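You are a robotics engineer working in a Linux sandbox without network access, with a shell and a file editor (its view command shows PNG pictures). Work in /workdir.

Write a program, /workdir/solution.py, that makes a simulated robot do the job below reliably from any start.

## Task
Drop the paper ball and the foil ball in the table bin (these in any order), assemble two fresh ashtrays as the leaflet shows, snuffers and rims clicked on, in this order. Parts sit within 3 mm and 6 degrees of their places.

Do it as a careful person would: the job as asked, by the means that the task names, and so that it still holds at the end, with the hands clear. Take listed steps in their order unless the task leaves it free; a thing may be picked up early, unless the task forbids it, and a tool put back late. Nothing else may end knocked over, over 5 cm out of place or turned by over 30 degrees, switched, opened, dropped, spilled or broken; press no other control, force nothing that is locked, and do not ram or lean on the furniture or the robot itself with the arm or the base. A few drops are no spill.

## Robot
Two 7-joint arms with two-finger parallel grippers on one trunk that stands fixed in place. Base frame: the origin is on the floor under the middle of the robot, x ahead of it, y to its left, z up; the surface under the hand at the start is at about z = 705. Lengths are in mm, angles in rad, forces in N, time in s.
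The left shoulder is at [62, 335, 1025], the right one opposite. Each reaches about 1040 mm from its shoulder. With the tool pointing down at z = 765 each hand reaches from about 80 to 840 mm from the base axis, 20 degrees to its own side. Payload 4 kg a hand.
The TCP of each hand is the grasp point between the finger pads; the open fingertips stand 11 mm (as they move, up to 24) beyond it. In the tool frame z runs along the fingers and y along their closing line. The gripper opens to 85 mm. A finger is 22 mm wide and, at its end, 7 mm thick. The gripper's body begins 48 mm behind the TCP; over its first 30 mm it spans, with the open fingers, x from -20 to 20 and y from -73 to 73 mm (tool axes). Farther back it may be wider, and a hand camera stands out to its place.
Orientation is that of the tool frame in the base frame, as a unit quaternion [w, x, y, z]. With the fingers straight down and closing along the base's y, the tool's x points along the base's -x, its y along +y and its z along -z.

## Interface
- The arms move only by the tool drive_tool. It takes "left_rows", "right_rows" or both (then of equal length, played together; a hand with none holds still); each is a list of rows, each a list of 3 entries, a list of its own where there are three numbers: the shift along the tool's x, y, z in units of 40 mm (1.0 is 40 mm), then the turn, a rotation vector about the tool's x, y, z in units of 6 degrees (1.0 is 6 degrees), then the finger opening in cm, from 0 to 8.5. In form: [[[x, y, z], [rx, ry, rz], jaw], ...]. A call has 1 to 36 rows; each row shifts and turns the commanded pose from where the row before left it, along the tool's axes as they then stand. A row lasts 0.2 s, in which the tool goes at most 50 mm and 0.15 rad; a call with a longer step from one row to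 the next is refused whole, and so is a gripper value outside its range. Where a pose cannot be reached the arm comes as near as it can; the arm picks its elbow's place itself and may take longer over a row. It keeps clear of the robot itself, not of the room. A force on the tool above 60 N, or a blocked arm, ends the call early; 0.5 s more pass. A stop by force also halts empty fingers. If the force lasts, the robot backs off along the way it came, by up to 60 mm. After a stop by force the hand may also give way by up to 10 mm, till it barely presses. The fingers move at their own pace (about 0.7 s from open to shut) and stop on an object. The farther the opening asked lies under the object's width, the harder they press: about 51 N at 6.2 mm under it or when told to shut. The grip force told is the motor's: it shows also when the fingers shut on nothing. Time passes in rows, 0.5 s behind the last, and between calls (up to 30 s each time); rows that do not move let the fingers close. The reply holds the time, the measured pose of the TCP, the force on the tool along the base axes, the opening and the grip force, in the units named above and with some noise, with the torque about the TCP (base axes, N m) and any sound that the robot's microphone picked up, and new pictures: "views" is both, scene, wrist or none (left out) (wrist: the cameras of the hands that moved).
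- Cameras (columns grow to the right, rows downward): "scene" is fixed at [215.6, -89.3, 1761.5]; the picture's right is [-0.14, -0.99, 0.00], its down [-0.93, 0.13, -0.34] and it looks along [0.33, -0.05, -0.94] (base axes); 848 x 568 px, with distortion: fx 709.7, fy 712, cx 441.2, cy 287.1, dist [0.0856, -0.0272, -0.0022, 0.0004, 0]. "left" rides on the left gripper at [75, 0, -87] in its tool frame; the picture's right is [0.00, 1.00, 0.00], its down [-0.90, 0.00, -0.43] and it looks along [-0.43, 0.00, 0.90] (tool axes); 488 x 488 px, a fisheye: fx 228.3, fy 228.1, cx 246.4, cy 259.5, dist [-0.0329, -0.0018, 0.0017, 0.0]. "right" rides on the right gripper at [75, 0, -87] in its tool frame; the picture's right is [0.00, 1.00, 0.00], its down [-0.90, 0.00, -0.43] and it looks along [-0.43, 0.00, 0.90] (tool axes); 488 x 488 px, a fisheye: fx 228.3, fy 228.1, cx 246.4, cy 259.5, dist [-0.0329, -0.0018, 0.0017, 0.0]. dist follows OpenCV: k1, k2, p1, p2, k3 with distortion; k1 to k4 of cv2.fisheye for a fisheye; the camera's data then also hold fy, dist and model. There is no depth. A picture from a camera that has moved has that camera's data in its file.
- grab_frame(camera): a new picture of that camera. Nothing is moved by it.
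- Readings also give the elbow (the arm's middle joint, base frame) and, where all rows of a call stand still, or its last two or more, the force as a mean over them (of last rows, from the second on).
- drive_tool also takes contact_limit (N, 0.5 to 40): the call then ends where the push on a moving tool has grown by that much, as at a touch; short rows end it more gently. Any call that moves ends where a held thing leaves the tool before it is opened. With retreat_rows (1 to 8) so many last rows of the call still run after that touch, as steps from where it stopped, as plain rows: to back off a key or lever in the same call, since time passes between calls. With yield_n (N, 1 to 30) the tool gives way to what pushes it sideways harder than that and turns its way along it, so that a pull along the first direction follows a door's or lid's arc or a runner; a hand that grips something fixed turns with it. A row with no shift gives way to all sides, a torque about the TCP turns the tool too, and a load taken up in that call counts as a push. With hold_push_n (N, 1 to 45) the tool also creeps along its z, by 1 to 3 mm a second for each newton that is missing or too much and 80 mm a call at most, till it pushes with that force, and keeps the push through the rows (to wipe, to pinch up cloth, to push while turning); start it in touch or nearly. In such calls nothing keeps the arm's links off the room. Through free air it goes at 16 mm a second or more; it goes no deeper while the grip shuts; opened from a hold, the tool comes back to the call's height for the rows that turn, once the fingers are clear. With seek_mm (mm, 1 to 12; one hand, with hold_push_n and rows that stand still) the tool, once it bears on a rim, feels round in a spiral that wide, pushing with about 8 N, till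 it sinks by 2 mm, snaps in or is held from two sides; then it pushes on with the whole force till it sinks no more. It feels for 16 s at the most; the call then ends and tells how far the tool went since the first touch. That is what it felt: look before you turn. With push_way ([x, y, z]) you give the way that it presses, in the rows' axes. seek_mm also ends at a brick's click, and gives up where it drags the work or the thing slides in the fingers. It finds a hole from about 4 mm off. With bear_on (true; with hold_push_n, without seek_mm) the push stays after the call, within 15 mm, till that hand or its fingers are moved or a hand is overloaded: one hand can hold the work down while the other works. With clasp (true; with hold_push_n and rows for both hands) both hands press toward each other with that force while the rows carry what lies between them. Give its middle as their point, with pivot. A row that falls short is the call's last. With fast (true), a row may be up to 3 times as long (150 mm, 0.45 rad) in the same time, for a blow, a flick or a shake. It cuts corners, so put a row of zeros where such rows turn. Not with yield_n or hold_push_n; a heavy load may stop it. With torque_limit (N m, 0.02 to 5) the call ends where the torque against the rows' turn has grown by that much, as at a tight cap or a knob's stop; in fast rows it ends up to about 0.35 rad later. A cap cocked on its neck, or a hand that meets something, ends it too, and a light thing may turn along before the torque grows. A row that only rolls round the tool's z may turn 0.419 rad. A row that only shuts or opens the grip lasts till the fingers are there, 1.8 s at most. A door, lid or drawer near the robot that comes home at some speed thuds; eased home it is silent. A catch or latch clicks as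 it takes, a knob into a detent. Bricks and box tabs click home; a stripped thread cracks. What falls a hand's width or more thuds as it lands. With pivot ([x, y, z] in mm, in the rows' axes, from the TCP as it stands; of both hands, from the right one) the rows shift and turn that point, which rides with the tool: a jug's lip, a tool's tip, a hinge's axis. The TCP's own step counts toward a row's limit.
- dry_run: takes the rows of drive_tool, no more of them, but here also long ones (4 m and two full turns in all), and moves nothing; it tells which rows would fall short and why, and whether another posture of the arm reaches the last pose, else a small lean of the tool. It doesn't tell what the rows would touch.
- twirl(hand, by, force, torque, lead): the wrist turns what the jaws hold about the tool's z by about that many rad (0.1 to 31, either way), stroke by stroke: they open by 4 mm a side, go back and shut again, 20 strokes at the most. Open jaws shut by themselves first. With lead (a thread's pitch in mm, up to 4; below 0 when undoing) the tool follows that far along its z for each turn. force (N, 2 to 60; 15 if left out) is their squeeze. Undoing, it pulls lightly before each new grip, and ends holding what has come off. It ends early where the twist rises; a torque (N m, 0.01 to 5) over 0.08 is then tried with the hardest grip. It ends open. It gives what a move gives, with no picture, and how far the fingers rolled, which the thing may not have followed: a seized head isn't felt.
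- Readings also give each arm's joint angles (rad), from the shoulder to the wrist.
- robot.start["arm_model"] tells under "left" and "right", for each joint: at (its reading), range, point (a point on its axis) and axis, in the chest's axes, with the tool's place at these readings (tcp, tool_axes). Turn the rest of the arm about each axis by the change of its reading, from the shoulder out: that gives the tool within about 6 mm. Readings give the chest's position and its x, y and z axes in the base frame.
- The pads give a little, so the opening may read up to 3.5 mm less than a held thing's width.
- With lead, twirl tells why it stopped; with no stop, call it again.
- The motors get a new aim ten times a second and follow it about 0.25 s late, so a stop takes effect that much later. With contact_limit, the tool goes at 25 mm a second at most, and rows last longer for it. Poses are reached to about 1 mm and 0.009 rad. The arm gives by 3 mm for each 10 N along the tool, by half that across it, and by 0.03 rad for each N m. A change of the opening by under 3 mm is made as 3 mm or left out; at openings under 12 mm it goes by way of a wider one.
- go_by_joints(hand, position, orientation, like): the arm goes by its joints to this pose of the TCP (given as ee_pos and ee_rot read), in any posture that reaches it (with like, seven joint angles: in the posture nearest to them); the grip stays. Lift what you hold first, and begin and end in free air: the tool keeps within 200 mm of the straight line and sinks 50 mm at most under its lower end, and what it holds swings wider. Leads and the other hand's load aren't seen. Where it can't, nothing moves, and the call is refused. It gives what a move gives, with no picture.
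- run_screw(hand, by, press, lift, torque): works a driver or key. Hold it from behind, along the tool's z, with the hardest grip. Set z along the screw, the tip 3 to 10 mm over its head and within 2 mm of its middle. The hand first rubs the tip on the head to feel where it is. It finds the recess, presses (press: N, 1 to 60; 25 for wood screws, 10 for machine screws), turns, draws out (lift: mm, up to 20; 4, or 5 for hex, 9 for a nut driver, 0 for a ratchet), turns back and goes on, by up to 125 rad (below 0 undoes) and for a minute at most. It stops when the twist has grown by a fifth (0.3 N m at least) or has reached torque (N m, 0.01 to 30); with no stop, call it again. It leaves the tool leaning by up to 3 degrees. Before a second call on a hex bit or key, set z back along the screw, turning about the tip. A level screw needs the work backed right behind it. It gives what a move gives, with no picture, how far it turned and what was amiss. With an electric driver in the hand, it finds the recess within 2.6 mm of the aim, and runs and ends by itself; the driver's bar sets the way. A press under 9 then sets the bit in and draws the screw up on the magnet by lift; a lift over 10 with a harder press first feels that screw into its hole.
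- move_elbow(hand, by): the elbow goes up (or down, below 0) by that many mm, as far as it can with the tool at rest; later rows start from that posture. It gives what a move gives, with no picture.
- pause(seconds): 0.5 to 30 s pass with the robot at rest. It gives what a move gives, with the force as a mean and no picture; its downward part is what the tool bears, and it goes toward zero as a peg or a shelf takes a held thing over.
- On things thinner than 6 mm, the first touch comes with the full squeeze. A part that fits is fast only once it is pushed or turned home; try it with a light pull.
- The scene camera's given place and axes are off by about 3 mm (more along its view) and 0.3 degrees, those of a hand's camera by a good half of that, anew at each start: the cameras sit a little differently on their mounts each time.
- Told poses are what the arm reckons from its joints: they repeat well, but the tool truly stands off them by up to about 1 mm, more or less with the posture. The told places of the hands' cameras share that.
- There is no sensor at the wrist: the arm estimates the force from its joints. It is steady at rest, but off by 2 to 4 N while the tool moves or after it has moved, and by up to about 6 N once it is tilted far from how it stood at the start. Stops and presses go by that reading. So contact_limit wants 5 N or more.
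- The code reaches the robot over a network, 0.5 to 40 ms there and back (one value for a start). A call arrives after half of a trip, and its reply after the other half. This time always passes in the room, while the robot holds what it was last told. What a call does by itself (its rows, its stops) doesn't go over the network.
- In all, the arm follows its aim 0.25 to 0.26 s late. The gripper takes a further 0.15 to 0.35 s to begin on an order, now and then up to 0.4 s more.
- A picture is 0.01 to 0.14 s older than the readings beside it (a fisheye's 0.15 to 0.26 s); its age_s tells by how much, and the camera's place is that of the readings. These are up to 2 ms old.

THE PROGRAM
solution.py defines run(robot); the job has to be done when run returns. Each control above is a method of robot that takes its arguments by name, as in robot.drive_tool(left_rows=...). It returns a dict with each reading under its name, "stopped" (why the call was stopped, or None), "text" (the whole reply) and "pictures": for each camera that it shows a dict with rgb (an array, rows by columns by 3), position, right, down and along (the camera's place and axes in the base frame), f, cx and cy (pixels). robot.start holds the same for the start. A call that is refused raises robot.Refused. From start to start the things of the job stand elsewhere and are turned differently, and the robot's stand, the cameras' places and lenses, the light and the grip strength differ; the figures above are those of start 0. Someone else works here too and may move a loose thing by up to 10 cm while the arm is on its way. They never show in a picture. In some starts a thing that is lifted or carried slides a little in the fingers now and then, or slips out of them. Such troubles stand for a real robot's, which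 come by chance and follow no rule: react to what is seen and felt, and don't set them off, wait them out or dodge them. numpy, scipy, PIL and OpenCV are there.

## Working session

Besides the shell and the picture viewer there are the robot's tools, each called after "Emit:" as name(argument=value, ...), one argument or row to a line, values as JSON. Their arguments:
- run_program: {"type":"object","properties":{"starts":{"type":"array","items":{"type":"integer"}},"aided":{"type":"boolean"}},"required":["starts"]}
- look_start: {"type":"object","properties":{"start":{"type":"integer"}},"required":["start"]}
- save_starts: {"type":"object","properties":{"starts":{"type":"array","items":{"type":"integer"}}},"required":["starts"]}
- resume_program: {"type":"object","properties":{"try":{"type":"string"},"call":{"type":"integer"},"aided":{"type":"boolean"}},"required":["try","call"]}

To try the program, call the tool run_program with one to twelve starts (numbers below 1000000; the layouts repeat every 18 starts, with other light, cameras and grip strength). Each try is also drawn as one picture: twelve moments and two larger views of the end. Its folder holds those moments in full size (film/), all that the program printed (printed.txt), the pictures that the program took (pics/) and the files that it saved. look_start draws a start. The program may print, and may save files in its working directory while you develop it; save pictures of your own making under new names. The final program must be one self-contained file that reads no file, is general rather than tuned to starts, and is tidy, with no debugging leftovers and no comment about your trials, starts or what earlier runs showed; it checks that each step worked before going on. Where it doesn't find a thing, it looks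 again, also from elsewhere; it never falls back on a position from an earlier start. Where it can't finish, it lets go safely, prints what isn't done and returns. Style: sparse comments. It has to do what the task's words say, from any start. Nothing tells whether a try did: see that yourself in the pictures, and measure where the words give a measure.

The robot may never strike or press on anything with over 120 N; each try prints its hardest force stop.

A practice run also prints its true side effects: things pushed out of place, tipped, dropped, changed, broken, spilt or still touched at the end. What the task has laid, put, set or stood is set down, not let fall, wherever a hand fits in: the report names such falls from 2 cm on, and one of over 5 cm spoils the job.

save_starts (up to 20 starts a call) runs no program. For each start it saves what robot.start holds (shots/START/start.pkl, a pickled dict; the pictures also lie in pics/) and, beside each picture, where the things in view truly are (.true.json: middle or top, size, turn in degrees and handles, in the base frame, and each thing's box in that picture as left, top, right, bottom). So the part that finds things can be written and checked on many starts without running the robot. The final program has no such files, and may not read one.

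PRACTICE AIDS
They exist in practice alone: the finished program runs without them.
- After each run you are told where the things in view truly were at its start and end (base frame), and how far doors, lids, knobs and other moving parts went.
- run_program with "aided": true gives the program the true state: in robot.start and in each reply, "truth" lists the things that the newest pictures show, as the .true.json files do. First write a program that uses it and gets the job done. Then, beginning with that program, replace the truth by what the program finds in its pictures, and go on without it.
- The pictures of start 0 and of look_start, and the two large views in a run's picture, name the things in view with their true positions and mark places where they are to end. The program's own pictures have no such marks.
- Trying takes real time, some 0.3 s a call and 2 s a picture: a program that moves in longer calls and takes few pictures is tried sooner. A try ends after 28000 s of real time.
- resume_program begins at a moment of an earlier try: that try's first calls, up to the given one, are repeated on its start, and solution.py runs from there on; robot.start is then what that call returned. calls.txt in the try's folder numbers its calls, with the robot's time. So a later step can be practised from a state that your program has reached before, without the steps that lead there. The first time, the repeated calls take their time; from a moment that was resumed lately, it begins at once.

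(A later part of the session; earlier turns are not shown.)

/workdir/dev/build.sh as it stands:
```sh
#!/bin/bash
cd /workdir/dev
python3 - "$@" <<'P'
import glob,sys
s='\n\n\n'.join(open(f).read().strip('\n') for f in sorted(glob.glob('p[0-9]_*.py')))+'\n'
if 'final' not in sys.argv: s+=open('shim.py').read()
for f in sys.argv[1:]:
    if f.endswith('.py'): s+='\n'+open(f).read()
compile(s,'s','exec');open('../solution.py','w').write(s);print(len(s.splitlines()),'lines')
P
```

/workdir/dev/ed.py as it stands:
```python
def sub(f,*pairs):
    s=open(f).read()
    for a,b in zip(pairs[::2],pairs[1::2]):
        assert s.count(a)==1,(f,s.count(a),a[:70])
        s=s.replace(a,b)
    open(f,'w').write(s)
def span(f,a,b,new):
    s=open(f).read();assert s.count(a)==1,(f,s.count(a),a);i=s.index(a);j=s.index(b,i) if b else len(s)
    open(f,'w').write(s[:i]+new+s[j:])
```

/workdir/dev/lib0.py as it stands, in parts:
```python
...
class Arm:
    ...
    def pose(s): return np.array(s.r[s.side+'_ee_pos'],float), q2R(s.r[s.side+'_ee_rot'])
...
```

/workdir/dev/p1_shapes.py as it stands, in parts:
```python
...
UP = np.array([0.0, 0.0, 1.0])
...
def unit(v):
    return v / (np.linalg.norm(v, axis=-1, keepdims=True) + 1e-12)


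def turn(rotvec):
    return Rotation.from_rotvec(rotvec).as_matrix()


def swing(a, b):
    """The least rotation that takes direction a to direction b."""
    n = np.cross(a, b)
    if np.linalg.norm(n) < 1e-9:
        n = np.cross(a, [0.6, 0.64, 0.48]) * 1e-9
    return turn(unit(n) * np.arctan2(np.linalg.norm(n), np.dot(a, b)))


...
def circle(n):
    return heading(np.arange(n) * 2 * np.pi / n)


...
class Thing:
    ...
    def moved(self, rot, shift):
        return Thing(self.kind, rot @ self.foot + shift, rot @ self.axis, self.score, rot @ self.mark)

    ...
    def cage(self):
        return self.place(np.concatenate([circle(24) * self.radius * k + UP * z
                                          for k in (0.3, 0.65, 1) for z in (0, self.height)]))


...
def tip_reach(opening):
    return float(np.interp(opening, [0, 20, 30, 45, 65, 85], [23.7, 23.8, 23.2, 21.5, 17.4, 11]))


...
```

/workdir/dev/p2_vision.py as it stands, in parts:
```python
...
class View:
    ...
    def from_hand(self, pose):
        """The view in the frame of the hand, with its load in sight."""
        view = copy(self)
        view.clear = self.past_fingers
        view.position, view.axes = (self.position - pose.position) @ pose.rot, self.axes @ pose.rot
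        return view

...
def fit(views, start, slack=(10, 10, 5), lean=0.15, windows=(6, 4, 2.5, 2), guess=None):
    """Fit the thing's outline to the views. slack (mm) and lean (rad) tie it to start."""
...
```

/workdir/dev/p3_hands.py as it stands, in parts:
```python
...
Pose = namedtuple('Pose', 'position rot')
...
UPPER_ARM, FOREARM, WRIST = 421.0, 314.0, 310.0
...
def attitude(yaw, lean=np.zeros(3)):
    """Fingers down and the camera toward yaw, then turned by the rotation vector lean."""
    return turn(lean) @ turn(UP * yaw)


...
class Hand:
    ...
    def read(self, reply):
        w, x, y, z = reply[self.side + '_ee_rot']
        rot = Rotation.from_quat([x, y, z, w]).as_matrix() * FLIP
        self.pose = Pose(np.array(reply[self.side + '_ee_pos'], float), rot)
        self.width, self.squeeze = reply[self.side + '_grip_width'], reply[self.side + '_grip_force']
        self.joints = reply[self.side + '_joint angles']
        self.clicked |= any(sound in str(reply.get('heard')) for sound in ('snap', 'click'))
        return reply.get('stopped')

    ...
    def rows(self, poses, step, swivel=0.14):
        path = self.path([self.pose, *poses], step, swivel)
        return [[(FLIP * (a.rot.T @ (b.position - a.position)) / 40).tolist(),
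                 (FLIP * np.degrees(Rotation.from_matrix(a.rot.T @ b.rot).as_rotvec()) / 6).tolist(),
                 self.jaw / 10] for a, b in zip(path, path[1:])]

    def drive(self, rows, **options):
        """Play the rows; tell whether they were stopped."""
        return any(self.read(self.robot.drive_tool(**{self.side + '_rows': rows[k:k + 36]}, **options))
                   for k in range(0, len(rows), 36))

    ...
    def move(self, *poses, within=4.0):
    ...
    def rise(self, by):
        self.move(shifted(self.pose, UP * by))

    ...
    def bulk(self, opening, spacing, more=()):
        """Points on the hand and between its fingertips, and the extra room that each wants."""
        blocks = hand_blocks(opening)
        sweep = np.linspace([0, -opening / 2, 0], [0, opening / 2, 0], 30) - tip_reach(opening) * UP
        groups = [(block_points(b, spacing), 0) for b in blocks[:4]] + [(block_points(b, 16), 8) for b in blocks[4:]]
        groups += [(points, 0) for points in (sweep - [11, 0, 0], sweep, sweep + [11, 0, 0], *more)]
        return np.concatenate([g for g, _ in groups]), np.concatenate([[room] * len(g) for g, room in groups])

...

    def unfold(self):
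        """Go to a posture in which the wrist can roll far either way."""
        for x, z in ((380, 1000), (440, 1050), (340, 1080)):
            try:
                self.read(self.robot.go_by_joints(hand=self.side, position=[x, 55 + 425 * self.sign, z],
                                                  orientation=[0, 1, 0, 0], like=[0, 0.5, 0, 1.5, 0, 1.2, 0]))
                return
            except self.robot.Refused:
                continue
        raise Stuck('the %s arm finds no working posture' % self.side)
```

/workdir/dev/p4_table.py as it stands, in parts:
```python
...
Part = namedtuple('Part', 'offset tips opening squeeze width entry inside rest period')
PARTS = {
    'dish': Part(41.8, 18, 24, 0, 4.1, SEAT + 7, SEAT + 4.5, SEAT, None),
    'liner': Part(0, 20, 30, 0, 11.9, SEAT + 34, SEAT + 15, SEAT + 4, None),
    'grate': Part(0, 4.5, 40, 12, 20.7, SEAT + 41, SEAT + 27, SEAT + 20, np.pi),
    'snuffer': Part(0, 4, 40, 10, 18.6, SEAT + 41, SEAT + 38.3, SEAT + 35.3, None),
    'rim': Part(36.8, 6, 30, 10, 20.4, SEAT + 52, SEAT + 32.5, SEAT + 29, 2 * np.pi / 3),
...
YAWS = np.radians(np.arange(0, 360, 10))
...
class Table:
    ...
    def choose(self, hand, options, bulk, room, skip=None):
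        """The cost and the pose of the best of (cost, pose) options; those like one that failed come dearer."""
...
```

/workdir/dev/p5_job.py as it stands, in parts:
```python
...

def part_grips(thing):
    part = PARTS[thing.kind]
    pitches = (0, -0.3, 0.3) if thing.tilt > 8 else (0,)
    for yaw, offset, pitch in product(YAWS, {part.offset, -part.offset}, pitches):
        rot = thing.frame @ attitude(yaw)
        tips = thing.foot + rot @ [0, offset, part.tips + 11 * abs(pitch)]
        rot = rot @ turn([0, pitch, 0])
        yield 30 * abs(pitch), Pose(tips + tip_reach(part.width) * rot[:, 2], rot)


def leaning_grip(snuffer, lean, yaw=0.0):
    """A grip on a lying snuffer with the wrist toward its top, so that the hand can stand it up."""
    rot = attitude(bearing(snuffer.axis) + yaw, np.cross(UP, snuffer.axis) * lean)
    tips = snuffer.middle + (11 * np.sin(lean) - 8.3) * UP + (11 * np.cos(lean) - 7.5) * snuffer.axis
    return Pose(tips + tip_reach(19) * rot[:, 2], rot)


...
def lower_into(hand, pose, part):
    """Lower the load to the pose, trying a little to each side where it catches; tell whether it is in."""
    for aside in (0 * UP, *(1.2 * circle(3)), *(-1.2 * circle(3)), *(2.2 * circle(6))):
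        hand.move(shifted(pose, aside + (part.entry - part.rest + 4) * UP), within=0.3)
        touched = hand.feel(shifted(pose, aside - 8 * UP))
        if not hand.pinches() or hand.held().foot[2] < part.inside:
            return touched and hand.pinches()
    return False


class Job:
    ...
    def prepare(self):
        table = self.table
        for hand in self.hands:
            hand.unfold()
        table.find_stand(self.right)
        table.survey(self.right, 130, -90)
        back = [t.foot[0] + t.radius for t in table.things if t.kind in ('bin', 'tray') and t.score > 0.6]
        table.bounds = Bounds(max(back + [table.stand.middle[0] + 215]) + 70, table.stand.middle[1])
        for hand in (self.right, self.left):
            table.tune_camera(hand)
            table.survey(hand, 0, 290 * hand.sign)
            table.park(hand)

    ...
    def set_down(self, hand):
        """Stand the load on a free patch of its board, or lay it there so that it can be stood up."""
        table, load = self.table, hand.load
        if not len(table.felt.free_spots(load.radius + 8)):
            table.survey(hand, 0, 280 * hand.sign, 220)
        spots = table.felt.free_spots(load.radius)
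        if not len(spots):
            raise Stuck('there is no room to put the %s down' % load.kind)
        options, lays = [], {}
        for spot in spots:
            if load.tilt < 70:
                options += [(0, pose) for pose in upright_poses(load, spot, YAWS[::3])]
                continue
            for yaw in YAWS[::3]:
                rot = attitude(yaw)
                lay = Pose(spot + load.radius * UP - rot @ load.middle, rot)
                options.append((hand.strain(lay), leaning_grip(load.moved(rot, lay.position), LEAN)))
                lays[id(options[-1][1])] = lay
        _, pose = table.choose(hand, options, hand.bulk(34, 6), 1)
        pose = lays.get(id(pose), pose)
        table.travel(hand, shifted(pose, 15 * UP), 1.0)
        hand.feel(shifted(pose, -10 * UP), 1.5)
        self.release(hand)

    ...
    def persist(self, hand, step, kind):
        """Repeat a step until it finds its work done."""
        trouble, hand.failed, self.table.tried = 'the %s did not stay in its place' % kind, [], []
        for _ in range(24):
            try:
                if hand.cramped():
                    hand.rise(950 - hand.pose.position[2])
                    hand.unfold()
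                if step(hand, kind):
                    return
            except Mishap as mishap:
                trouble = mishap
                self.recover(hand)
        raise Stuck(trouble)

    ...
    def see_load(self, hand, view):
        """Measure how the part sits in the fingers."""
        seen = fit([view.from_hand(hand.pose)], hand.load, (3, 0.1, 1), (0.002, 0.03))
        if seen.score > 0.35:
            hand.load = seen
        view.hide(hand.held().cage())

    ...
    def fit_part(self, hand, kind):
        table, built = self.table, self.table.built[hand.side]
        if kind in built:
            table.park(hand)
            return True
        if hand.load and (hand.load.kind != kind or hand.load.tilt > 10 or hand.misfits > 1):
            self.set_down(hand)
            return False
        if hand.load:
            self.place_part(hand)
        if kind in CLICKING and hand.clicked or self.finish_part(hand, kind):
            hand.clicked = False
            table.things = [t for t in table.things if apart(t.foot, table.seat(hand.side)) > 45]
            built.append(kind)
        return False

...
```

```bash
cd /workdir/dev; python3 - <<'E'
from ed import *
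sub('p4_table.py',"Part(41.8, 18, 24","Part(41.8, 13, 24")
span('p5_job.py',"def part_grips(thing):","def leaning_grip(",'''def part_grips(thing):
    part = PARTS[thing.kind]
    holds = [(0, 0)] + [(0.3, 3.3), (-0.3, 3.3)] * int(thing.tilt > 8) + [(0, 8)] * (thing.kind == 'snuffer')
    for yaw, offset, (pitch, short) in product(YAWS, {part.offset, -part.offset}, holds):
        rot = thing.frame @ attitude(yaw)
        tips = thing.foot + rot @ [0, offset, part.tips + short]
        rot = rot @ turn([0, pitch, 0])
        yield 3 * short, Pose(tips + tip_reach(part.width) * rot[:, 2], rot)


''')
sub('p5_job.py','''    """Lower the load to the pose, trying a little to each side where it catches; tell whether it is in."""
    for aside in (0 * UP, *(1.2 * circle(3)), *(-1.2 * circle(3)), *(2.2 * circle(6))):
''','''    """Lower the load to the pose, or a little to each side if it has caught before; tell whether it is in."""
    around = (*(1.2 * circle(3)), *(-1.2 * circle(3)), *(2.2 * circle(6))) if hand.misfits else ()
    for aside in (0 * UP, *around):
''',"hand.misfits > 1","hand.misfits > 2","range(24)","range(30)",
"""        seen = fit([view.from_hand(hand.pose)], hand.load, (3, 0.1, 1), (0.002, 0.03))
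""","""        slides = [(0, 0, 0)]
        if PARTS[hand.load.kind].offset:
            slides += [(0, 0, -4), (0, 0, -8), (0, 0, -12), (5, 0, -2), (-5, 0, -2)]
        fits = [fit([view.from_hand(hand.pose)], hand.load.moved(np.eye(3), slide), (3, 0.1, 1), (0.002, 0.03))
                for slide in slides]
        seen = max(fits, key=lambda t: t.score + 0.05 * (t is fits[0]))
""","table.choose(hand, options, hand.bulk(34, 6), 1)","table.choose(hand, options, hand.bulk(34, 6, [load.cage()] * (load.radius > 20)), 1)")
span('p3_hands.py',"    def unfold(self):",None,'''    def unfold(self):
        """Go to a posture in which the wrist can roll far either way; tell whether there was a way."""
        for x, z in ((380, 1000), (440, 1050), (340, 1080)):
            with suppress(self.robot.Refused):
                self.read(self.robot.go_by_joints(hand=self.side, position=[x, 55 + 425 * self.sign, z],
                                                  orientation=[0, 1, 0, 0], like=[0, 0.5, 0, 1.5, 0, 1.2, 0]))
                return True
        return False

    def loosen(self):
        """Unfold the arm, if need be by way of a straight wrist."""
        if self.pose.position[2] < 950:
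            self.rise(950 - self.pose.position[2])
        if self.unfold():
            return
        home = Pose(np.array([380, 55 + 425 * self.sign, 1000.0]), self.pose.rot)
        self.move(home)
        wrist = home.position + WRIST * home.rot[:, 2]
        back = unit(self.elbow - wrist)
        self.drive(self.rows([Pose(wrist - WRIST * back, swing(home.rot[:, 2], back) @ home.rot)], 30))
        if not self.unfold():
            self.move(home)
''')
sub('p3_hands.py',"self.joints = reply[self.side + '_joint angles']","self.joints, self.elbow = reply[self.side + '_joint angles'], np.array(reply[self.side + '_elbow'])")
sub('p5_job.py',"""                    hand.rise(950 - hand.pose.position[2])
                    hand.unfold()
""","""                    hand.loosen()
""","            hand.unfold()\n","            hand.loosen()\n")
E
cat > x_t.py <<'E'
def run(robot):
    h=Hand(robot,'right');print(h.joints,h.pose.position)
    u=h.unfold
    def un():
        r=u();print(r,h.joints,h.pose.position);return r
    h.unfold=un;h.loosen();print(h.joints,h.pose.position)
E
./build.sh final x_t.py; tail -8 ../runs/017_start89/calls.txt; for r in 016_start75 017_start89 016_start80 017_start84; do echo == $r; grep -v " look \|choose" ../runs/$r/log.txt | grep -m1 -B7 -A4 "MISHAP the .* ball" | grep "located.*ball\|grip\|MISH" | cut -c1-140; done
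```

```text
1531 lines
366 546.9 s drive_tool
367 549.5 s drive_tool
368 550.2 s drive_tool
369 551.0 s drive_tool
370 554.2 s drive_tool
371 555.6 s drive_tool
372 556.3 s drive_tool
373 558.8 s drive_tool
== 016_start75
  72.3 c40 located foil ball [ 633.1 -189.1  719. ] tilt 0.0 sc 1.03 ERR [ 0.1 -3.1  3. ] true tilt 0 yaw 102.0
  81.0 c44  grip 46.0 46.4 0.0
  85.8 c46  grip 22.5 22.2 0.0
  86.9 c47  grip 19.3 19.1 0.0
  88.0 c48  grip 16.1 16.4 0.0
  89.6 c49  grip 12.9 13.3 0.1
  89.6 c49 MISHAP the foil ball was missed
 103.4 c60 located foil ball [ 651.6 -244.2  719. ] tilt 0.0 sc 1.04 ERR [-0.4 -3.2  2. ] true tilt 0 yaw 102.0
 115.4 c65  grip 46.0 46.0 0.0
== 017_start89
  76.0 c40 located foil ball [776.5 -85.8 719. ] tilt 0.0 sc 1.03 ERR [-0.5  1.2 -1. ] true tilt 0 yaw -61.0
  82.2 c45  grip 35.0 35.3 0.1
  87.0 c47  grip 22.5 22.0 0.2
  88.2 c48  grip 19.3 19.2 0.1
  89.3 c49  grip 16.1 16.1 0.0
  90.5 c50  grip 12.9 13.3 0.1
  90.5 c50 MISHAP the foil ball was missed
  99.5 c58 located foil ball [745.8 -80.7 719. ] tilt 0.0 sc 1.04 ERR [-0.2  1.3 -1. ] true tilt 0 yaw -57.0
 106.4 c64  grip 46.0 46.5 0.0
== 016_start80
  95.6 c53  grip 42.0 42.0 0.0
 105.4 c63 located paper ball [529.4 -95.6 719. ] tilt 0.0 sc 0.72 ERR [-0.6  1.4 -1. ] true tilt 0 yaw -91.0
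 109.6 c66 MISHAP the paper ball is not where it was seen
 121.4 c77 located paper ball [ 494.9 -117.4  719. ] tilt 0.0 sc 0.81 ERR [-0.1  1.6 -1. ] true tilt 0 yaw -94.0
 126.8 c81  grip 35.0 35.2 0.0
== 017_start84
  89.0 c52  grip 42.0 42.3 0.0
  98.7 c62 located paper ball [576.9  14.2 719. ] tilt 0.0 sc 0.55 ERR [-0.1  0.2 -1. ] true tilt 0 yaw -77.0
 102.9 c65 MISHAP the paper ball is not where it was seen
 112.3 c73 located paper ball [587.9 -34.6 719. ] tilt 0.0 sc 0.52 ERR [-0.1  2.4 -1. ] true tilt 0 yaw -64.0
 118.2 c77  grip 46.0 46.1 0.1
```

Emit:
resume_program(
  try="017_start89",
  call=360,
  aided=true,
)

```text
start 89: the program crashed; ended at 540 s after 0 calls; force stops 0; side effects: snuffer right is still touched; picture: runs/018_start89/film.png
truly, at the start (base frame, mm): paper ball middle [751.0, -42.0, 720.0], turned -61.0 degrees; table bin middle [729.0, -235.0, 755.0], turned -92.0 degrees; foil ball middle [777.0, -87.0, 720.0], turned -61.0 degrees; ashtray stand middle [557.0, -52.0, 716.0], turned -88.0 degrees; steel dish middle [474.0, 140.0, 730.0], turned 86.0 degrees; black liner middle [605.0, 137.0, 731.0], turned 154.0 degrees; steel grate middle [642.0, 289.0, 720.0], turned -88.0 degrees; steel dish middle [490.0, -252.0, 730.0], turned -90.0 degrees; black liner middle [608.0, -252.0, 731.0], turned -90.0 degrees; steel grate middle [608.0, -384.0, 720.0], turned -90.0 degrees; brass snuffer middle [583.0, 214.0, 722.0], turned -176.0 degrees; notched rim middle [454.0, 351.0, 718.0], turned 149.0 degrees; brass snuffer middle [506.0, -340.0, 722.0], turned 53.0 degrees; notched rim middle [493.0, -439.0, 720.0], turned -1.0 degrees; green parts board middle [536.0, 222.0, 709.0], turned -89.0 degrees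; green parts board middle [548.0, -318.0, 709.0], turned -90.0 degrees
truly, at the end (base frame, mm): paper ball middle [734.0, -230.0, 720.0], turned -56.0 degrees; table bin middle [729.0, -235.0, 755.0], turned -92.0 degrees; foil ball middle [748.0, -256.0, 721.0], turned 76.0 degrees; ashtray stand middle [557.0, -52.0, 716.0], turned -88.0 degrees; steel dish middle [555.0, 3.0, 738.0], turned -13.0 degrees; black liner middle [555.0, 3.0, 743.0], turned 74.0 degrees; steel grate middle [554.0, 3.0, 748.0], turned 93.0 degrees; steel dish middle [560.0, -107.0, 738.0], turned 20.0 degrees; black liner middle [560.0, -107.0, 743.0], turned 0.0 degrees; steel grate middle [560.0, -107.0, 748.0], turned -88.0 degrees; brass snuffer middle [583.0, 214.0, 722.0], turned -176.0 degrees; notched rim middle [454.0, 351.0, 718.0], turned 149.0 degrees; brass snuffer middle [592.0, -331.0, 747.0], turned 128.0 degrees; notched rim middle [513.0, -225.0, 720.0], turned 0.0 degrees; green parts board middle [548.0, -318.0, 709.0], turned -90.0 degrees; paper scrap middle [754.0, -437.0, 715.0], its own corners [[761.0, -417.0, 717.0], [733.0, -433.0, 709.0], [748.0, -455.0, 710.0], [771.0, -438.0, 710.0]], 100% lying open
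Traceback (most recent call last):
  File "solution.py", line 1527, in run
    h=Hand(robot,'right');print(h.joints,h.pose.position)
  File "solution.py", line 660, in __init__
    self.white = white_of(robot.start['pictures'][side]['rgb'])
                          ~~~~~~~~~~~~~~~~~~~~~~~^^^^^^
KeyError: 'right'
```

```bash
cd /workdir/dev && cat build.sh && cat x_t.py && wc -l p*.py && cat p3_hands.py
```

```text
#!/bin/bash
cd /workdir/dev
python3 - "$@" <<'P'
import glob,sys
s='\n\n\n'.join(open(f).read().strip('\n') for f in sorted(glob.glob('p[0-9]_*.py')))+'\n'
if 'final' not in sys.argv: s+=open('shim.py').read()
for f in sys.argv[1:]:
    if f.endswith('.py'): s+='\n'+open(f).read()
compile(s,'s','exec');open('../solution.py','w').write(s);print(len(s.splitlines()),'lines')
P
def run(robot):
    h=Hand(robot,'right');print(h.joints,h.pose.position)
    u=h.unfold
    def un():
        r=u();print(r,h.joints,h.pose.position);return r
    h.unfold=un;h.loosen();print(h.joints,h.pose.position)
  184 p1_shapes.py
  438 p2_vision.py
  177 p3_hands.py
  262 p4_table.py
  457 p5_job.py
 1518 total
# ---------------------------------------------------------------- hands

# The hand frame is the tool frame flipped: x toward the camera, y the closing line, z toward the wrist.
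Pose = namedtuple('Pose', 'position rot')
FLIP = np.array([1.0, -1.0, -1.0])
CAMERA = np.array([75.0, 0.0, 87.0])
UPPER_ARM, FOREARM, WRIST = 421.0, 314.0, 310.0


class Mishap(Exception):
    """A step went wrong, but may be tried again."""


class Stuck(Exception):
    """The job can't go on."""


def attitude(yaw, lean=np.zeros(3)):
    """Fingers down and the camera toward yaw, then turned by the rotation vector lean."""
    return turn(lean) @ turn(UP * yaw)


def shifted(pose, by):
    return Pose(pose.position + by, pose.rot)


def in_hand(thing, pose):
    return thing.moved(pose.rot.T, -pose.rot.T @ pose.position)


class Hand:
    def __init__(self, robot, side):
        self.robot, self.side = robot, side
        self.sign = 1 if side == 'left' else -1
        self.shoulder = np.array([62.0, 335.0 * self.sign, 1025.0])
        self.white = white_of(robot.start['pictures'][side]['rgb'])
        self.mount = np.zeros(6)
        self.jaw, self.load, self.misfits, self.clicked = 85.0, None, 0, False
        self.chosen, self.failed = [], []
        self.read(robot.start)

    def read(self, reply):
        w, x, y, z = reply[self.side + '_ee_rot']
        rot = Rotation.from_quat([x, y, z, w]).as_matrix() * FLIP
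        self.pose = Pose(np.array(reply[self.side + '_ee_pos'], float), rot)
        self.width, self.squeeze = reply[self.side + '_grip_width'], reply[self.side + '_grip_force']
        self.joints, self.elbow = reply[self.side + '_joint angles'], np.array(reply[self.side + '_elbow'])
        self.clicked |= any(sound in str(reply.get('heard')) for sound in ('snap', 'click'))
        return reply.get('stopped')

    def azimuth(self, position):
        return bearing(position - self.shoulder)

    def angles(self, pose):
        """Lean and yaw of a pose, the yaw unwound so that the last joint stays in its range."""
        lean = swing(UP, pose.rot[:, 2])
        ahead = self.azimuth(pose.position)
        return Rotation.from_matrix(lean).as_rotvec(), ahead + wrap(bearing(lean.T @ pose.rot[:, 0]) - ahead)

    def strain(self, pose):
        """A cost that grows toward the ends of the reach and of the wrist's joints, with the elbow up."""
        arm = pose.position + WRIST * pose.rot[:, 2] - self.shoulder
        reach = np.linalg.norm(arm)
        corner = np.arccos(np.clip((reach ** 2 + FOREARM ** 2 - UPPER_ARM ** 2) / (2 * reach * FOREARM), -1, 1))
        forearm = Rotation.from_euler('ZY', [bearing(arm), corner - np.arcsin(arm[2] / reach)]).as_matrix()
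        back, aside, bent = pose.rot[:, 2] @ forearm
        hinge = pose.rot.T @ forearm @ [0, abs(bent) + 0.05, -aside]
        roll = self.angles(pose)[1] - self.azimuth(pose.position)
        roll = abs(roll + wrap(np.arctan2(hinge[0], hinge[1]) - roll))
        flipping = min(3 * abs(aside), 0.6 * abs(aside) - bent)
        beyond = np.maximum([roll - 2.3, back - 0.25, flipping], 0).sum()
        return max(reach - 705, 300 - reach, 0) + 0.5 * roll ** 2 + 100 * beyond

    def path(self, poses, step, swivel=0.14):
        path = [poses[0]]
        for start, goal in zip(poses, poses[1:]):
            a, b = (np.hstack([pose.position, *self.angles(pose)]) for pose in (start, goal))
            d = b - a
            n = int(max(np.linalg.norm(d[:3]) / step, (np.linalg.norm(d[3:6]) + abs(d[6])) / swivel)) + 1
            path += [Pose(c[:3], attitude(c[6], c[3:6])) for c in np.linspace(a, b, n + 1)[1:]]
        return path

    def rows(self, poses, step, swivel=0.14):
        path = self.path([self.pose, *poses], step, swivel)
        return [[(FLIP * (a.rot.T @ (b.position - a.position)) / 40).tolist(),
                 (FLIP * np.degrees(Rotation.from_matrix(a.rot.T @ b.rot).as_rotvec()) / 6).tolist(),
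                 self.jaw / 10] for a, b in zip(path, path[1:])]

    def drive(self, rows, **options):
        """Play the rows; tell whether they were stopped."""
        return any(self.read(self.robot.drive_tool(**{self.side + '_rows': rows[k:k + 36]}, **options))
                   for k in range(0, len(rows), 36))

    def rest(self, rows=1, **options):
        return self.drive([[[0, 0, 0], [0, 0, 0], self.jaw / 10]] * rows, **options)

    def grip(self, opening):
        self.jaw = float(np.clip(opening, 0, 85))
        self.rest(3)

    def move(self, *poses, within=4.0):
        for _ in range(3):
            stopped = self.drive(self.rows(poses, 30 if self.load else 45))
            if self.load and not self.pinches():
                raise Mishap('the %s slipped out' % self.load.kind)
            if stopped:
                raise Mishap('a move was stopped')
            poses = poses[-1:]
            miss = np.linalg.norm(self.pose.position - poses[0].position)
            if miss < within:
                break
        if miss > 8 or Rotation.from_matrix(self.pose.rot.T @ poses[0].rot).magnitude() > 0.06:
            raise Mishap('a pose is out of reach')

    def feel(self, pose, step=2.0, limit=6.0):
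        """Go toward the pose as far as the first touch; tell whether there was one."""
        return self.drive(self.rows([pose], step), contact_limit=limit)

    def rise(self, by):
        self.move(shifted(self.pose, UP * by))

    def back_off(self, by):
        self.drive(self.rows([shifted(self.pose, UP * by)], 15))

    def look(self):
        self.rest()
        picture = self.robot.grab_frame(camera=self.side)['pictures'][self.side]
        view = View(picture, self.white, self.mount, self.pose, self.width)
        if self.load:
            view.hide(self.held().cage())
        return view

    def take(self, thing):
        self.load, self.misfits = in_hand(thing, self.pose), 0

    def held(self):
        return self.load.moved(self.pose.rot, self.pose.position)

    def bulk(self, opening, spacing, more=()):
        """Points on the hand and between its fingertips, and the extra room that each wants."""
        blocks = hand_blocks(opening)
        sweep = np.linspace([0, -opening / 2, 0], [0, opening / 2, 0], 30) - tip_reach(opening) * UP
        groups = [(block_points(b, spacing), 0) for b in blocks[:4]] + [(block_points(b, 16), 8) for b in blocks[4:]]
        groups += [(points, 0) for points in (sweep - [11, 0, 0], sweep, sweep + [11, 0, 0], *more)]
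        return np.concatenate([g for g, _ in groups]), np.concatenate([[room] * len(g) for g, room in groups])

    def laden(self):
        return self.bulk(max(self.jaw, self.width), 12, [self.load.cage()] if self.load else [])

    def pinches(self):
        return self.width > 2 and self.squeeze > 3

    def cramped(self):
        return self.pose.rot[2, 2] > 0.97 and abs(wrap(self.joints[4])) > 1.2

    def unfold(self):
        """Go to a posture in which the wrist can roll far either way; tell whether there was a way."""
        for x, z in ((380, 1000), (440, 1050), (340, 1080)):
            with suppress(self.robot.Refused):
                self.read(self.robot.go_by_joints(hand=self.side, position=[x, 55 + 425 * self.sign, z],
                                                  orientation=[0, 1, 0, 0], like=[0, 0.5, 0, 1.5, 0, 1.2, 0]))
                return True
        return False

    def loosen(self):
        """Unfold the arm, if need be by way of a straight wrist."""
        if self.pose.position[2] < 950:
            self.rise(950 - self.pose.position[2])
        if self.unfold():
            return
        home = Pose(np.array([380, 55 + 425 * self.sign, 1000.0]), self.pose.rot)
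        self.move(home)
        wrist = home.position + WRIST * home.rot[:, 2]
        back = unit(self.elbow - wrist)
        self.drive(self.rows([Pose(wrist - WRIST * back, swing(home.rot[:, 2], back) @ home.rot)], 30))
        if not self.unfold():
            self.move(home)
```

```bash
cd /workdir/dev && cat p5_job.py
```

```text
# ---------------------------------------------------------------- the job

def ball_grips(hand, ball):
    floor = ball.foot[2]
    pads = np.concatenate([block_points(b, 50) for b in hand_blocks(30)[:2]])
    for cost, rot in attitudes(hand, ball.middle):
        for aside in (0, -3.5, 3.5, -7, 7):
            position = ball.middle + rot @ [aside, 0, 15]
            least = max(floor + 2 - (position + pads @ rot.T)[:, 2].min(), 0) / rot[2, 2]
            for short in {least, max(least, 6.5)}:
                yield cost + 0.1 * (abs(aside) + 1.5 * short) ** 2, Pose(position + rot[:, 2] * short, rot)


def part_grips(thing):
    part = PARTS[thing.kind]
    holds = [(0, 0)] + [(0.3, 3.3), (-0.3, 3.3)] * int(thing.tilt > 8) + [(0, 8)] * (thing.kind == 'snuffer')
    for yaw, offset, (pitch, short) in product(YAWS, {part.offset, -part.offset}, holds):
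        rot = thing.frame @ attitude(yaw)
        tips = thing.foot + rot @ [0, offset, part.tips + short]
        rot = rot @ turn([0, pitch, 0])
        yield 3 * short, Pose(tips + tip_reach(part.width) * rot[:, 2], rot)


def leaning_grip(snuffer, lean, yaw=0.0):
    """A grip on a lying snuffer with the wrist toward its top, so that the hand can stand it up."""
    rot = attitude(bearing(snuffer.axis) + yaw, np.cross(UP, snuffer.axis) * lean)
    tips = snuffer.middle + (11 * np.sin(lean) - 8.3) * UP + (11 * np.cos(lean) - 7.5) * snuffer.axis
    return Pose(tips + tip_reach(19) * rot[:, 2], rot)


def straight_grips(snuffer):
    """(cost, pose) of a hand that points down and takes a lying snuffer by its sides or by its ends."""
    for quarter in range(4):
        rot = attitude(bearing(snuffer.axis) + quarter * np.pi / 2)
        for depth in (7, 2, -3) if quarter % 2 else (7, 3):
            for aside in (0, -7, 7):
                position = snuffer.middle + rot @ [aside, 0, tip_reach(19) - depth]
                yield 18 + (abs(aside) - depth) / 2, Pose(position, rot)


def upright_poses(load, foot, yaws):
    """The poses in which the hand stands its load on foot."""
    rots = [attitude(yaw) @ swing(load.axis, UP) for yaw in yaws]
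    return [Pose(foot - rot @ load.foot, rot) for rot in rots]


def reach_round(hand, pose, thing):
    if hand.feel(pose, 4, 6.5):
        if np.linalg.norm(hand.pose.position - pose.position) > 4.5:
            raise Mishap('the fingers do not get round the %s' % thing.kind)
        hand.rise(2)


def lower_into(hand, pose, part):
    """Lower the load to the pose, or a little to each side if it has caught before; tell whether it is in."""
    around = (*(1.2 * circle(3)), *(-1.2 * circle(3)), *(2.2 * circle(6))) if hand.misfits else ()
    for aside in (0 * UP, *around):
        hand.move(shifted(pose, aside + (part.entry - part.rest + 4) * UP), within=0.3)
        touched = hand.feel(shifted(pose, aside - 8 * UP))
        if not hand.pinches() or hand.held().foot[2] < part.inside:
            return touched and hand.pinches()
    return False


class Job:
    def __init__(self, robot):
        self.left, self.right = self.hands = Hand(robot, 'left'), Hand(robot, 'right')
        self.table, self.lifted = Table(), set()

    def prepare(self):
        table = self.table
        for hand in self.hands:
            hand.loosen()
        table.find_stand(self.right)
        table.survey(self.right, 130, -90)
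        back = [t.foot[0] + t.radius for t in table.things if t.kind in ('bin', 'tray') and t.score > 0.6]
        table.bounds = Bounds(max(back + [table.stand.middle[0] + 215]) + 70, table.stand.middle[1])
        for hand in (self.right, self.left):
            table.tune_camera(hand)
            table.survey(hand, 0, 290 * hand.sign)
            table.park(hand)

    def release(self, hand):
        self.table.expect(hand.held())
        hand.load = None
        hand.grip(hand.width + 8)
        hand.rise(35)

    def set_down(self, hand):
        """Stand the load on a free patch of its board, or lay it there so that it can be stood up."""
        table, load = self.table, hand.load
        if not len(table.felt.free_spots(load.radius + 8)):
            table.survey(hand, 0, 280 * hand.sign, 220)
        spots = table.felt.free_spots(load.radius)
        if not len(spots):
            raise Stuck('there is no room to put the %s down' % load.kind)
        options, lays = [], {}
        for spot in spots:
            if load.tilt < 70:
                options += [(0, pose) for pose in upright_poses(load, spot, YAWS[::3])]
                continue
            for yaw in YAWS[::3]:
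                rot = attitude(yaw)
                lay = Pose(spot + load.radius * UP - rot @ load.middle, rot)
                options.append((hand.strain(lay), leaning_grip(load.moved(rot, lay.position), LEAN)))
                lays[id(options[-1][1])] = lay
        _, pose = table.choose(hand, options, hand.bulk(34, 6, [load.cage()] * (load.radius > 20)), 1)
        pose = lays.get(id(pose), pose)
        table.travel(hand, shifted(pose, 15 * UP), 1.0)
        hand.feel(shifted(pose, -10 * UP), 1.5)
        self.release(hand)

    def recover(self, hand):
        """After a mishap: note a load that is gone, and get the fingers clear."""
        hand.failed += hand.chosen
        hand.rest(3)
        if hand.load and not hand.pinches():
            self.table.expect(Thing(hand.load.kind, at_height(hand.held().foot, TABLE)))
            hand.load = None
        if not hand.load and hand.pinches():
            hand.grip(hand.width + 8)
        hand.back_off(np.clip(850 - hand.pose.position[2], 1, 45))

    def persist(self, hand, step, kind):
        """Repeat a step until it finds its work done."""
        trouble, hand.failed, self.table.tried = 'the %s did not stay in its place' % kind, [], []
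        for _ in range(30):
            try:
                if hand.cramped():
                    hand.loosen()
                if step(hand, kind):
                    return
            except Mishap as mishap:
                trouble = mishap
                self.recover(hand)
        raise Stuck(trouble)

    def give_up(self, hand):
        """Put down what the hand holds, and take it clear of the work."""
        with suppress(Stuck, Mishap, hand.robot.Refused):
            self.recover(hand)
            if hand.load:
                self.set_down(hand)
        with suppress(Mishap, hand.robot.Refused):
            if hand.load:
                hand.feel(shifted(hand.pose, UP * (TABLE - hand.held().foot[2])), 5)
                self.release(hand)
            self.table.park(hand)

    # The balls

    def pick_ball(self, hand, kind):
        table = self.table
        ball = table.settle(table.locate(hand, [kind])[0])
        options = list(ball_grips(hand, ball))
        plans = [(table.choose(hand, options, hand.bulk(jaw, 4), 2.5, ball), jaw) for jaw in (46, 35)]
        (_, pose), opening = min(plans, key=lambda plan: plan[0][0] - 0.1 * plan[1])
        table.travel(hand, shifted(pose, 55 * UP), 1.0)
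        view = hand.look()
        seen = find_paper(view, ball.middle, 30, 0.1) + find_gold(view, ball.middle, 30)
        if table.in_sight(ball, view) and all(apart(t.middle, ball.middle) > 7 for t in seen):
            raise Mishap('the %s is not where it was seen' % kind)
        hand.grip(opening)
        reach_round(hand, pose, ball)
        for opening in (22.5, 19.3, 16.1, 12.9):
            hand.grip(opening)
            if hand.squeeze > 14 and hand.width > opening + 2.8:
                break
        else:
            raise Mishap('the %s was missed' % kind)
        table.forget(ball)
        hand.take(ball)
        self.lifted.add(kind)
        hand.rise(35)

    def bin_ball(self, hand, kind):
        table = self.table
        tub, view = table.locate(hand, ['bin'], 230)
        if not hand.load:
            if kind in self.lifted and shows_in_bin(view, tub, kind):
                return True
            self.pick_ball(hand, kind)
        options = [(cost, Pose(tub.foot + 128 * UP - rot @ hand.load.middle, rot))
                   for cost, rot in attitudes(hand, tub.foot)]
        _, pose = table.choose(hand, options, hand.bulk(40, 12), 6)
        table.travel(hand, pose)
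        seen = fit([hand.look()], tub, (10, 10, 1), 0.005)
        if seen.score < 0.5 or apart(seen.foot, tub.foot) > 8:
            raise Mishap('the bin is not where it was seen')
        if hand.feel(shifted(pose, -40 * UP), 5, 8) or not hand.pinches():
            raise Mishap('the %s did not get into the bin' % kind)
        hand.load = None
        hand.grip(42)
        hand.rise(45)
        view = table.look_down(hand, tub.foot, 225)
        if shows_in_bin(view, tub, kind):
            return True
        table.note(view)
        table.survey(hand, 130, -90)
        return not table.best(hand, [kind])

    # The parts

    def measure(self, views, thing):
        """The pose of a loose part from a view from above and a slanting one."""
        if thing.kind == 'snuffer':
            return fit(views, thing, (6, 6, 0.1), 0.002, (5, 3, 2))
        mirrored = fit(views[:1], Thing(thing.kind, thing.foot, thing.axis * [-1, -1, 1]), (10, 10, 3), 0.08)
        free = max((fit(views, start) for start in (thing, mirrored)), key=lambda t: t.score)
        floor = min((TABLE, BOARD, SEAT, PARTS[thing.kind].rest), key=lambda z: abs(z - free.foot[2]))
        level = fit(views, Thing(thing.kind, free.middle - UP * free.height / 2), (10, 10, 3), 0.0002, (3, 2))
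        if free.tilt < 2.5 or free.tilt < 6 and level.score > free.score - 0.05:
            free = Thing(thing.kind, level.foot, score=level.score)
            if abs(level.foot[2] - floor) < 2.5:
                free = Thing(thing.kind, at_height(level.foot, floor), score=level.score)
        return read_mark(views[0], free)

    def plan_grip(self, hand, thing):
        def seating(grip):
            return min(cost + hand.strain(pose) for cost, pose in self.seat_options(hand, in_hand(thing, grip)))

        options = [(cost + (seating(pose) if thing.mark.any() else 0), pose) for cost, pose in part_grips(thing)]
        return self.table.choose(hand, options, hand.bulk(PARTS[thing.kind].opening, 6), 4, thing)[1]

    def pick_part(self, hand, thing, above):
        table = self.table
        table.travel(hand, shifted(self.plan_grip(hand, read_mark(above, thing)), (thing.height + 25) * UP))
        slanting = hand.look()
        table.forget(thing)
        thing = self.measure([above, slanting], thing)
        table.things.append(thing)
        if fit([slanting], thing, (1, 1, 1), 0.01, (2,)).score < 0.4:
            raise Mishap('the %s is not where it was seen' % thing.kind)
        self.grasp(hand, thing)
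        hand.rise(25)

    def clasp(self, hand, pose, thing, part):
        reach_round(hand, pose, thing)
        hand.grip(part.squeeze)
        if abs(hand.width - part.width) > 2.5:
            raise Mishap('the %s was missed' % thing.kind)
        self.table.forget(thing)
        hand.take(thing)

    def grasp(self, hand, thing):
        table, part = self.table, PARTS[thing.kind]
        pose = self.plan_grip(hand, thing)
        hand.jaw = part.opening
        table.travel(hand, shifted(pose, (thing.height - part.tips + 12) * thing.axis), 0.6)
        self.clasp(hand, pose, thing, part)
        x, y, z = hand.load.foot
        hand.load = Thing(thing.kind, [x, np.sign(y) * part.offset, z], hand.load.axis * [1, 0, 1],
                          mark=hand.load.mark)

    def see_load(self, hand, view):
        """Measure how the part sits in the fingers."""
        slides = [(0, 0, 0)]
        if PARTS[hand.load.kind].offset:
            slides += [(0, 0, -4), (0, 0, -8), (0, 0, -12), (5, 0, -2), (-5, 0, -2)]
        fits = [fit([view.from_hand(hand.pose)], hand.load.moved(np.eye(3), slide), (3, 0.1, 1), (0.002, 0.03))
                for slide in slides]
        seen = max(fits, key=lambda t: t.score + 0.05 * (t is fits[0]))
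        if seen.score > 0.35:
            hand.load = seen
        view.hide(hand.held().cage())

    def see_seat(self, hand, view):
        """Measure the middle of the work that the hand's load goes on."""
        table = self.table
        kind, z = table.landmark(hand.side)
        table.see_stand(view)
        seen = fit([view], Thing(kind, table.seat(hand.side, z)), (10, 10, 1), 0.002)
        if seen.score < 0.45 or apart(seen.foot, view.position) > 30:
            table.find_stand(hand)
            raise Mishap('the stand is not where it was seen')
        if hand.load.kind == 'snuffer':
            post = fit([view], Thing('post', at_height(seen.foot, SHAPES['post'].foot)), (3, 3, 0.1), 0.002, (3, 2))
            if post.score > 0.6 and apart(post.foot, seen.foot) < 2.5:
                return post.foot
        return seen.foot

    def seat_poses(self, load, seat, yaws):
        part = PARTS[load.kind]
        if part.period:
            mark = bearing(swing(load.axis, UP) @ load.mark)
            yaws = self.table.stand.angle - mark + np.arange(0, 6, part.period)
        return upright_poses(load, at_height(seat, part.rest), yaws)

    def seat_options(self, hand, load):
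        """(cost, pose) that seat the load; dear if it hangs toward the table's edge while the seat is viewed."""
        seat = self.table.seat(hand.side)
        inward = unit(self.table.stand.middle - seat)
        return [(1 - pose.rot[:, 0] @ inward + 0.08 * max(pose.rot[0] @ (CAMERA - load.foot) - 10, 0), pose)
                for pose in self.seat_poses(load, seat, YAWS)]

    def place_part(self, hand):
        table, kind = self.table, hand.load.kind
        hand.clicked = False
        part, seat = PARTS[kind], table.seat(hand.side)
        _, pose = table.choose(hand, self.seat_options(hand, hand.load), hand.bulk(part.width + 8, 6), 4)
        height = part.entry + 8 - TABLE + (CAMERA - hand.load.foot)[2]
        view = table.look_down(hand, seat - 10 * pose.rot[:, 0], height, [(0, pose.rot)])
        self.see_load(hand, view)
        seat = self.see_seat(hand, view)
        poses = self.seat_poses(hand.load, seat, [hand.angles(pose)[1]])
        pose = max(poses, key=lambda p: p.rot[:, 0] @ pose.rot[:, 0])
        table.travel(hand, shifted(pose, (part.entry - part.rest + 6) * UP))
        if not lower_into(hand, pose, part):
            hand.misfits += 1
            raise Mishap('the %s does not go into its place' % kind)
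        self.release(hand)

    def seated(self, hand, view, kind):
        """The part, if the view from above shows it down in its place."""
        table, part = self.table, PARTS[kind]
        table.built[hand.side].append(kind)
        table.see_stand(view)
        work, z = table.landmark(hand.side)
        table.built[hand.side].pop()
        work = fit([view], Thing(work, table.seat(hand.side, z)), (10, 10, 5), 0.02)
        if work.score < 0.45 or abs(work.foot[2] - z) > 3.5:
            return None
        thing = Thing(kind, at_height(work.foot, part.rest), score=work.score)
        if kind == 'snuffer':
            thing = fit([view], thing, (5, 5, 0.1), 0.02, (4, 2.5, 2))
            right = view.share(thing, [6, 7.5], 18, 'gold') > 0.85 and apart(thing.foot, work.foot) < 3.5
        elif kind == 'liner':
            right = view.share(thing, [15, 25, 34], 16, 'black') > 0.35 and view.share(work, [43], 34, 'steel') > 0.8
        else:
            right = kind != 'grate' or hole_pattern(view, thing)[0] > 0.06
        return thing if right else None

    def aligned(self, hand, view, thing):
        """Whether the seated grate or rim is turned as on the leaflet; if not, turn it where it sits."""
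        error = wrap(bearing(read_mark(view, thing).mark) - self.table.stand.angle, PARTS[thing.kind].period)
        if abs(error) < 0.055 or not thing.mark.any():
            return True
        self.grasp(hand, thing)
        rot = turn(-error * UP)
        turned = Pose(thing.foot + rot @ (hand.pose.position - thing.foot), rot @ hand.pose.rot)
        hand.drive(hand.rows([shifted(hand.pose, 1.5 * UP), shifted(turned, 1.5 * UP), turned], 2, 0.05))
        self.release(hand)
        return False

    def press(self, hand, thing):
        """Press the snuffer or the rim home with the fingertips; tell whether it clicked."""
        hand.jaw = 62.0 if thing.kind == 'rim' else 0.0
        top = at_height(thing.foot, PARTS[thing.kind].rest + thing.height + tip_reach(hand.jaw))
        options = [(0, Pose(top + 8 * UP, attitude(yaw))) for yaw in YAWS]
        _, pose = self.table.choose(hand, options, hand.bulk(hand.jaw, 8), 4, thing)
        self.table.travel(hand, pose, 0.5)
        hand.feel(shifted(pose, -16 * UP))
        for push in (12, 20, 28, 36, 45):
            if not hand.clicked:
                hand.rest(4, hold_push_n=push)
        if not hand.clicked:
            hand.back_off(4)
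            hand.feel(shifted(pose, -16 * UP))
            hand.drive(hand.rows([shifted(hand.pose, -16 * UP)], 0.8))  # the arm gives 3 mm for each 10 N
        hand.back_off(30)
        return hand.clicked

    def fetch_part(self, hand, kind):
        table = self.table
        thing, view = table.locate(hand, [kind, 'lying ' + kind])
        if kind != 'snuffer':
            return self.pick_part(hand, thing, view)
        snuffer, rim = table.settle(thing), table.best(hand, ['rim'])
        if rim and apart(rim.foot, snuffer.middle) < 27:
            self.fetch_part(hand, 'rim')  # it is in the way, and will be put aside
        elif snuffer.kind != kind:
            self.pick_to_tip(hand, snuffer, self.top_end(hand, snuffer))
        elif upside_down(view, snuffer):
            self.pick_to_tip(hand, snuffer, circle(18))
        else:
            self.pick_part(hand, snuffer, view)

    def finish_part(self, hand, kind):
        """Turn and press the part if it sits in its place, else fetch it; tell whether it is done."""
        table = self.table
        guess, thing = table.best(hand, [kind]), None
        if guess and apart(guess.foot, table.seat(hand.side)) < 45:
            view = table.look_down(hand, table.seat(hand.side), 195)
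            thing = self.seated(hand, view, kind)
        if not thing:
            self.fetch_part(hand, kind)
            return False
        marked = Thing('grate', at_height(thing.foot, PARTS['grate'].rest)) if kind == 'snuffer' else thing
        if PARTS[marked.kind].period and not self.aligned(hand, view, marked):
            return False
        if kind in CLICKING and not self.press(hand, thing):
            raise Mishap('the %s did not click' % kind)
        return True

    def fit_part(self, hand, kind):
        table, built = self.table, self.table.built[hand.side]
        if kind in built:
            table.park(hand)
            return True
        if hand.load and (hand.load.kind != kind or hand.load.tilt > 10 or hand.misfits > 2):
            self.set_down(hand)
            return False
        if hand.load:
            self.place_part(hand)
        if kind in CLICKING and hand.clicked or self.finish_part(hand, kind):
            hand.clicked = False
            table.things = [t for t in table.things if apart(t.foot, table.seat(hand.side)) > 45]
            built.append(kind)
        return False

    # A snuffer on its side or on its head

    def top_end(self, hand, snuffer):
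        """The way to a lying snuffer's top as a list of one, which is empty if its ends can't be told apart."""
        across = bearing(snuffer.axis) + np.pi / 2
        rots = [(0, attitude(across)), (0, attitude(across + np.pi))]
        ways = snuffer.axis, -snuffer.axis
        views = [self.table.look_down(hand, snuffer.middle + 115 * way, 135, rots) for way in ways]
        ends = [Thing(snuffer.kind, snuffer.middle - 9 * way, way) for way in ways]
        narrow = [narrow_bore(view, end) for view, end in zip(views, ends)]
        if abs(narrow[0] - narrow[1]) > 0.04:
            return [unit(at_height(fit(views, ends[np.argmax(narrow)], (3, 3, 0.1), 0.05, (4, 2.5, 2)).axis, 0))]
        return []

    def pick_to_tip(self, hand, snuffer, ways):
        """Take the snuffer so that one of these level ways can be turned up, or else just so as to move it."""
        def laid(way):
            return Thing('lying snuffer', at_height(snuffer.middle, floor + 9.8) - 9 * way, way)

        table = self.table
        floor = table.support(snuffer)
        plain = laid(ways[0] if len(ways) else snuffer.axis)
        options = list(straight_grips(plain))
        for way in ways:
            options += [(0, leaning_grip(laid(way), LEAN)), (3, leaning_grip(laid(way), np.pi / 2 - LEAN, np.pi))]
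        _, pose = table.choose(hand, options, hand.bulk(34, 5), 1.5, snuffer)
        hand.jaw = 34.0
        table.travel(hand, shifted(pose, 35 * UP), 0.6)
        self.clasp(hand, pose, snuffer, PARTS['snuffer'])
        hand.take(plain if pose.rot[2, 2] > 0.95 else laid(unit(at_height(pose.rot[:, 2], 0))))
        hand.rise(25)


def run(robot):
    job = Job(robot)
    steps = [('the %s in the bin' % kind, job.right, job.bin_ball, kind) for kind in BALLS]
    steps += [('the %s %s' % (hand.side, kind), hand, job.fit_part, kind)
              for kind in PARTS for hand in (job.right, job.left)]
    try:
        job.prepare()
        while steps:
            job.persist(*steps[0][1:])
            steps.pop(0)
    except (Stuck, Mishap, robot.Refused) as trouble:
        print('Stopped, as %s. Not done: %s.' % (trouble, ', '.join(step[0] for step in steps)))
        for hand in job.hands:
            job.give_up(hand)
```

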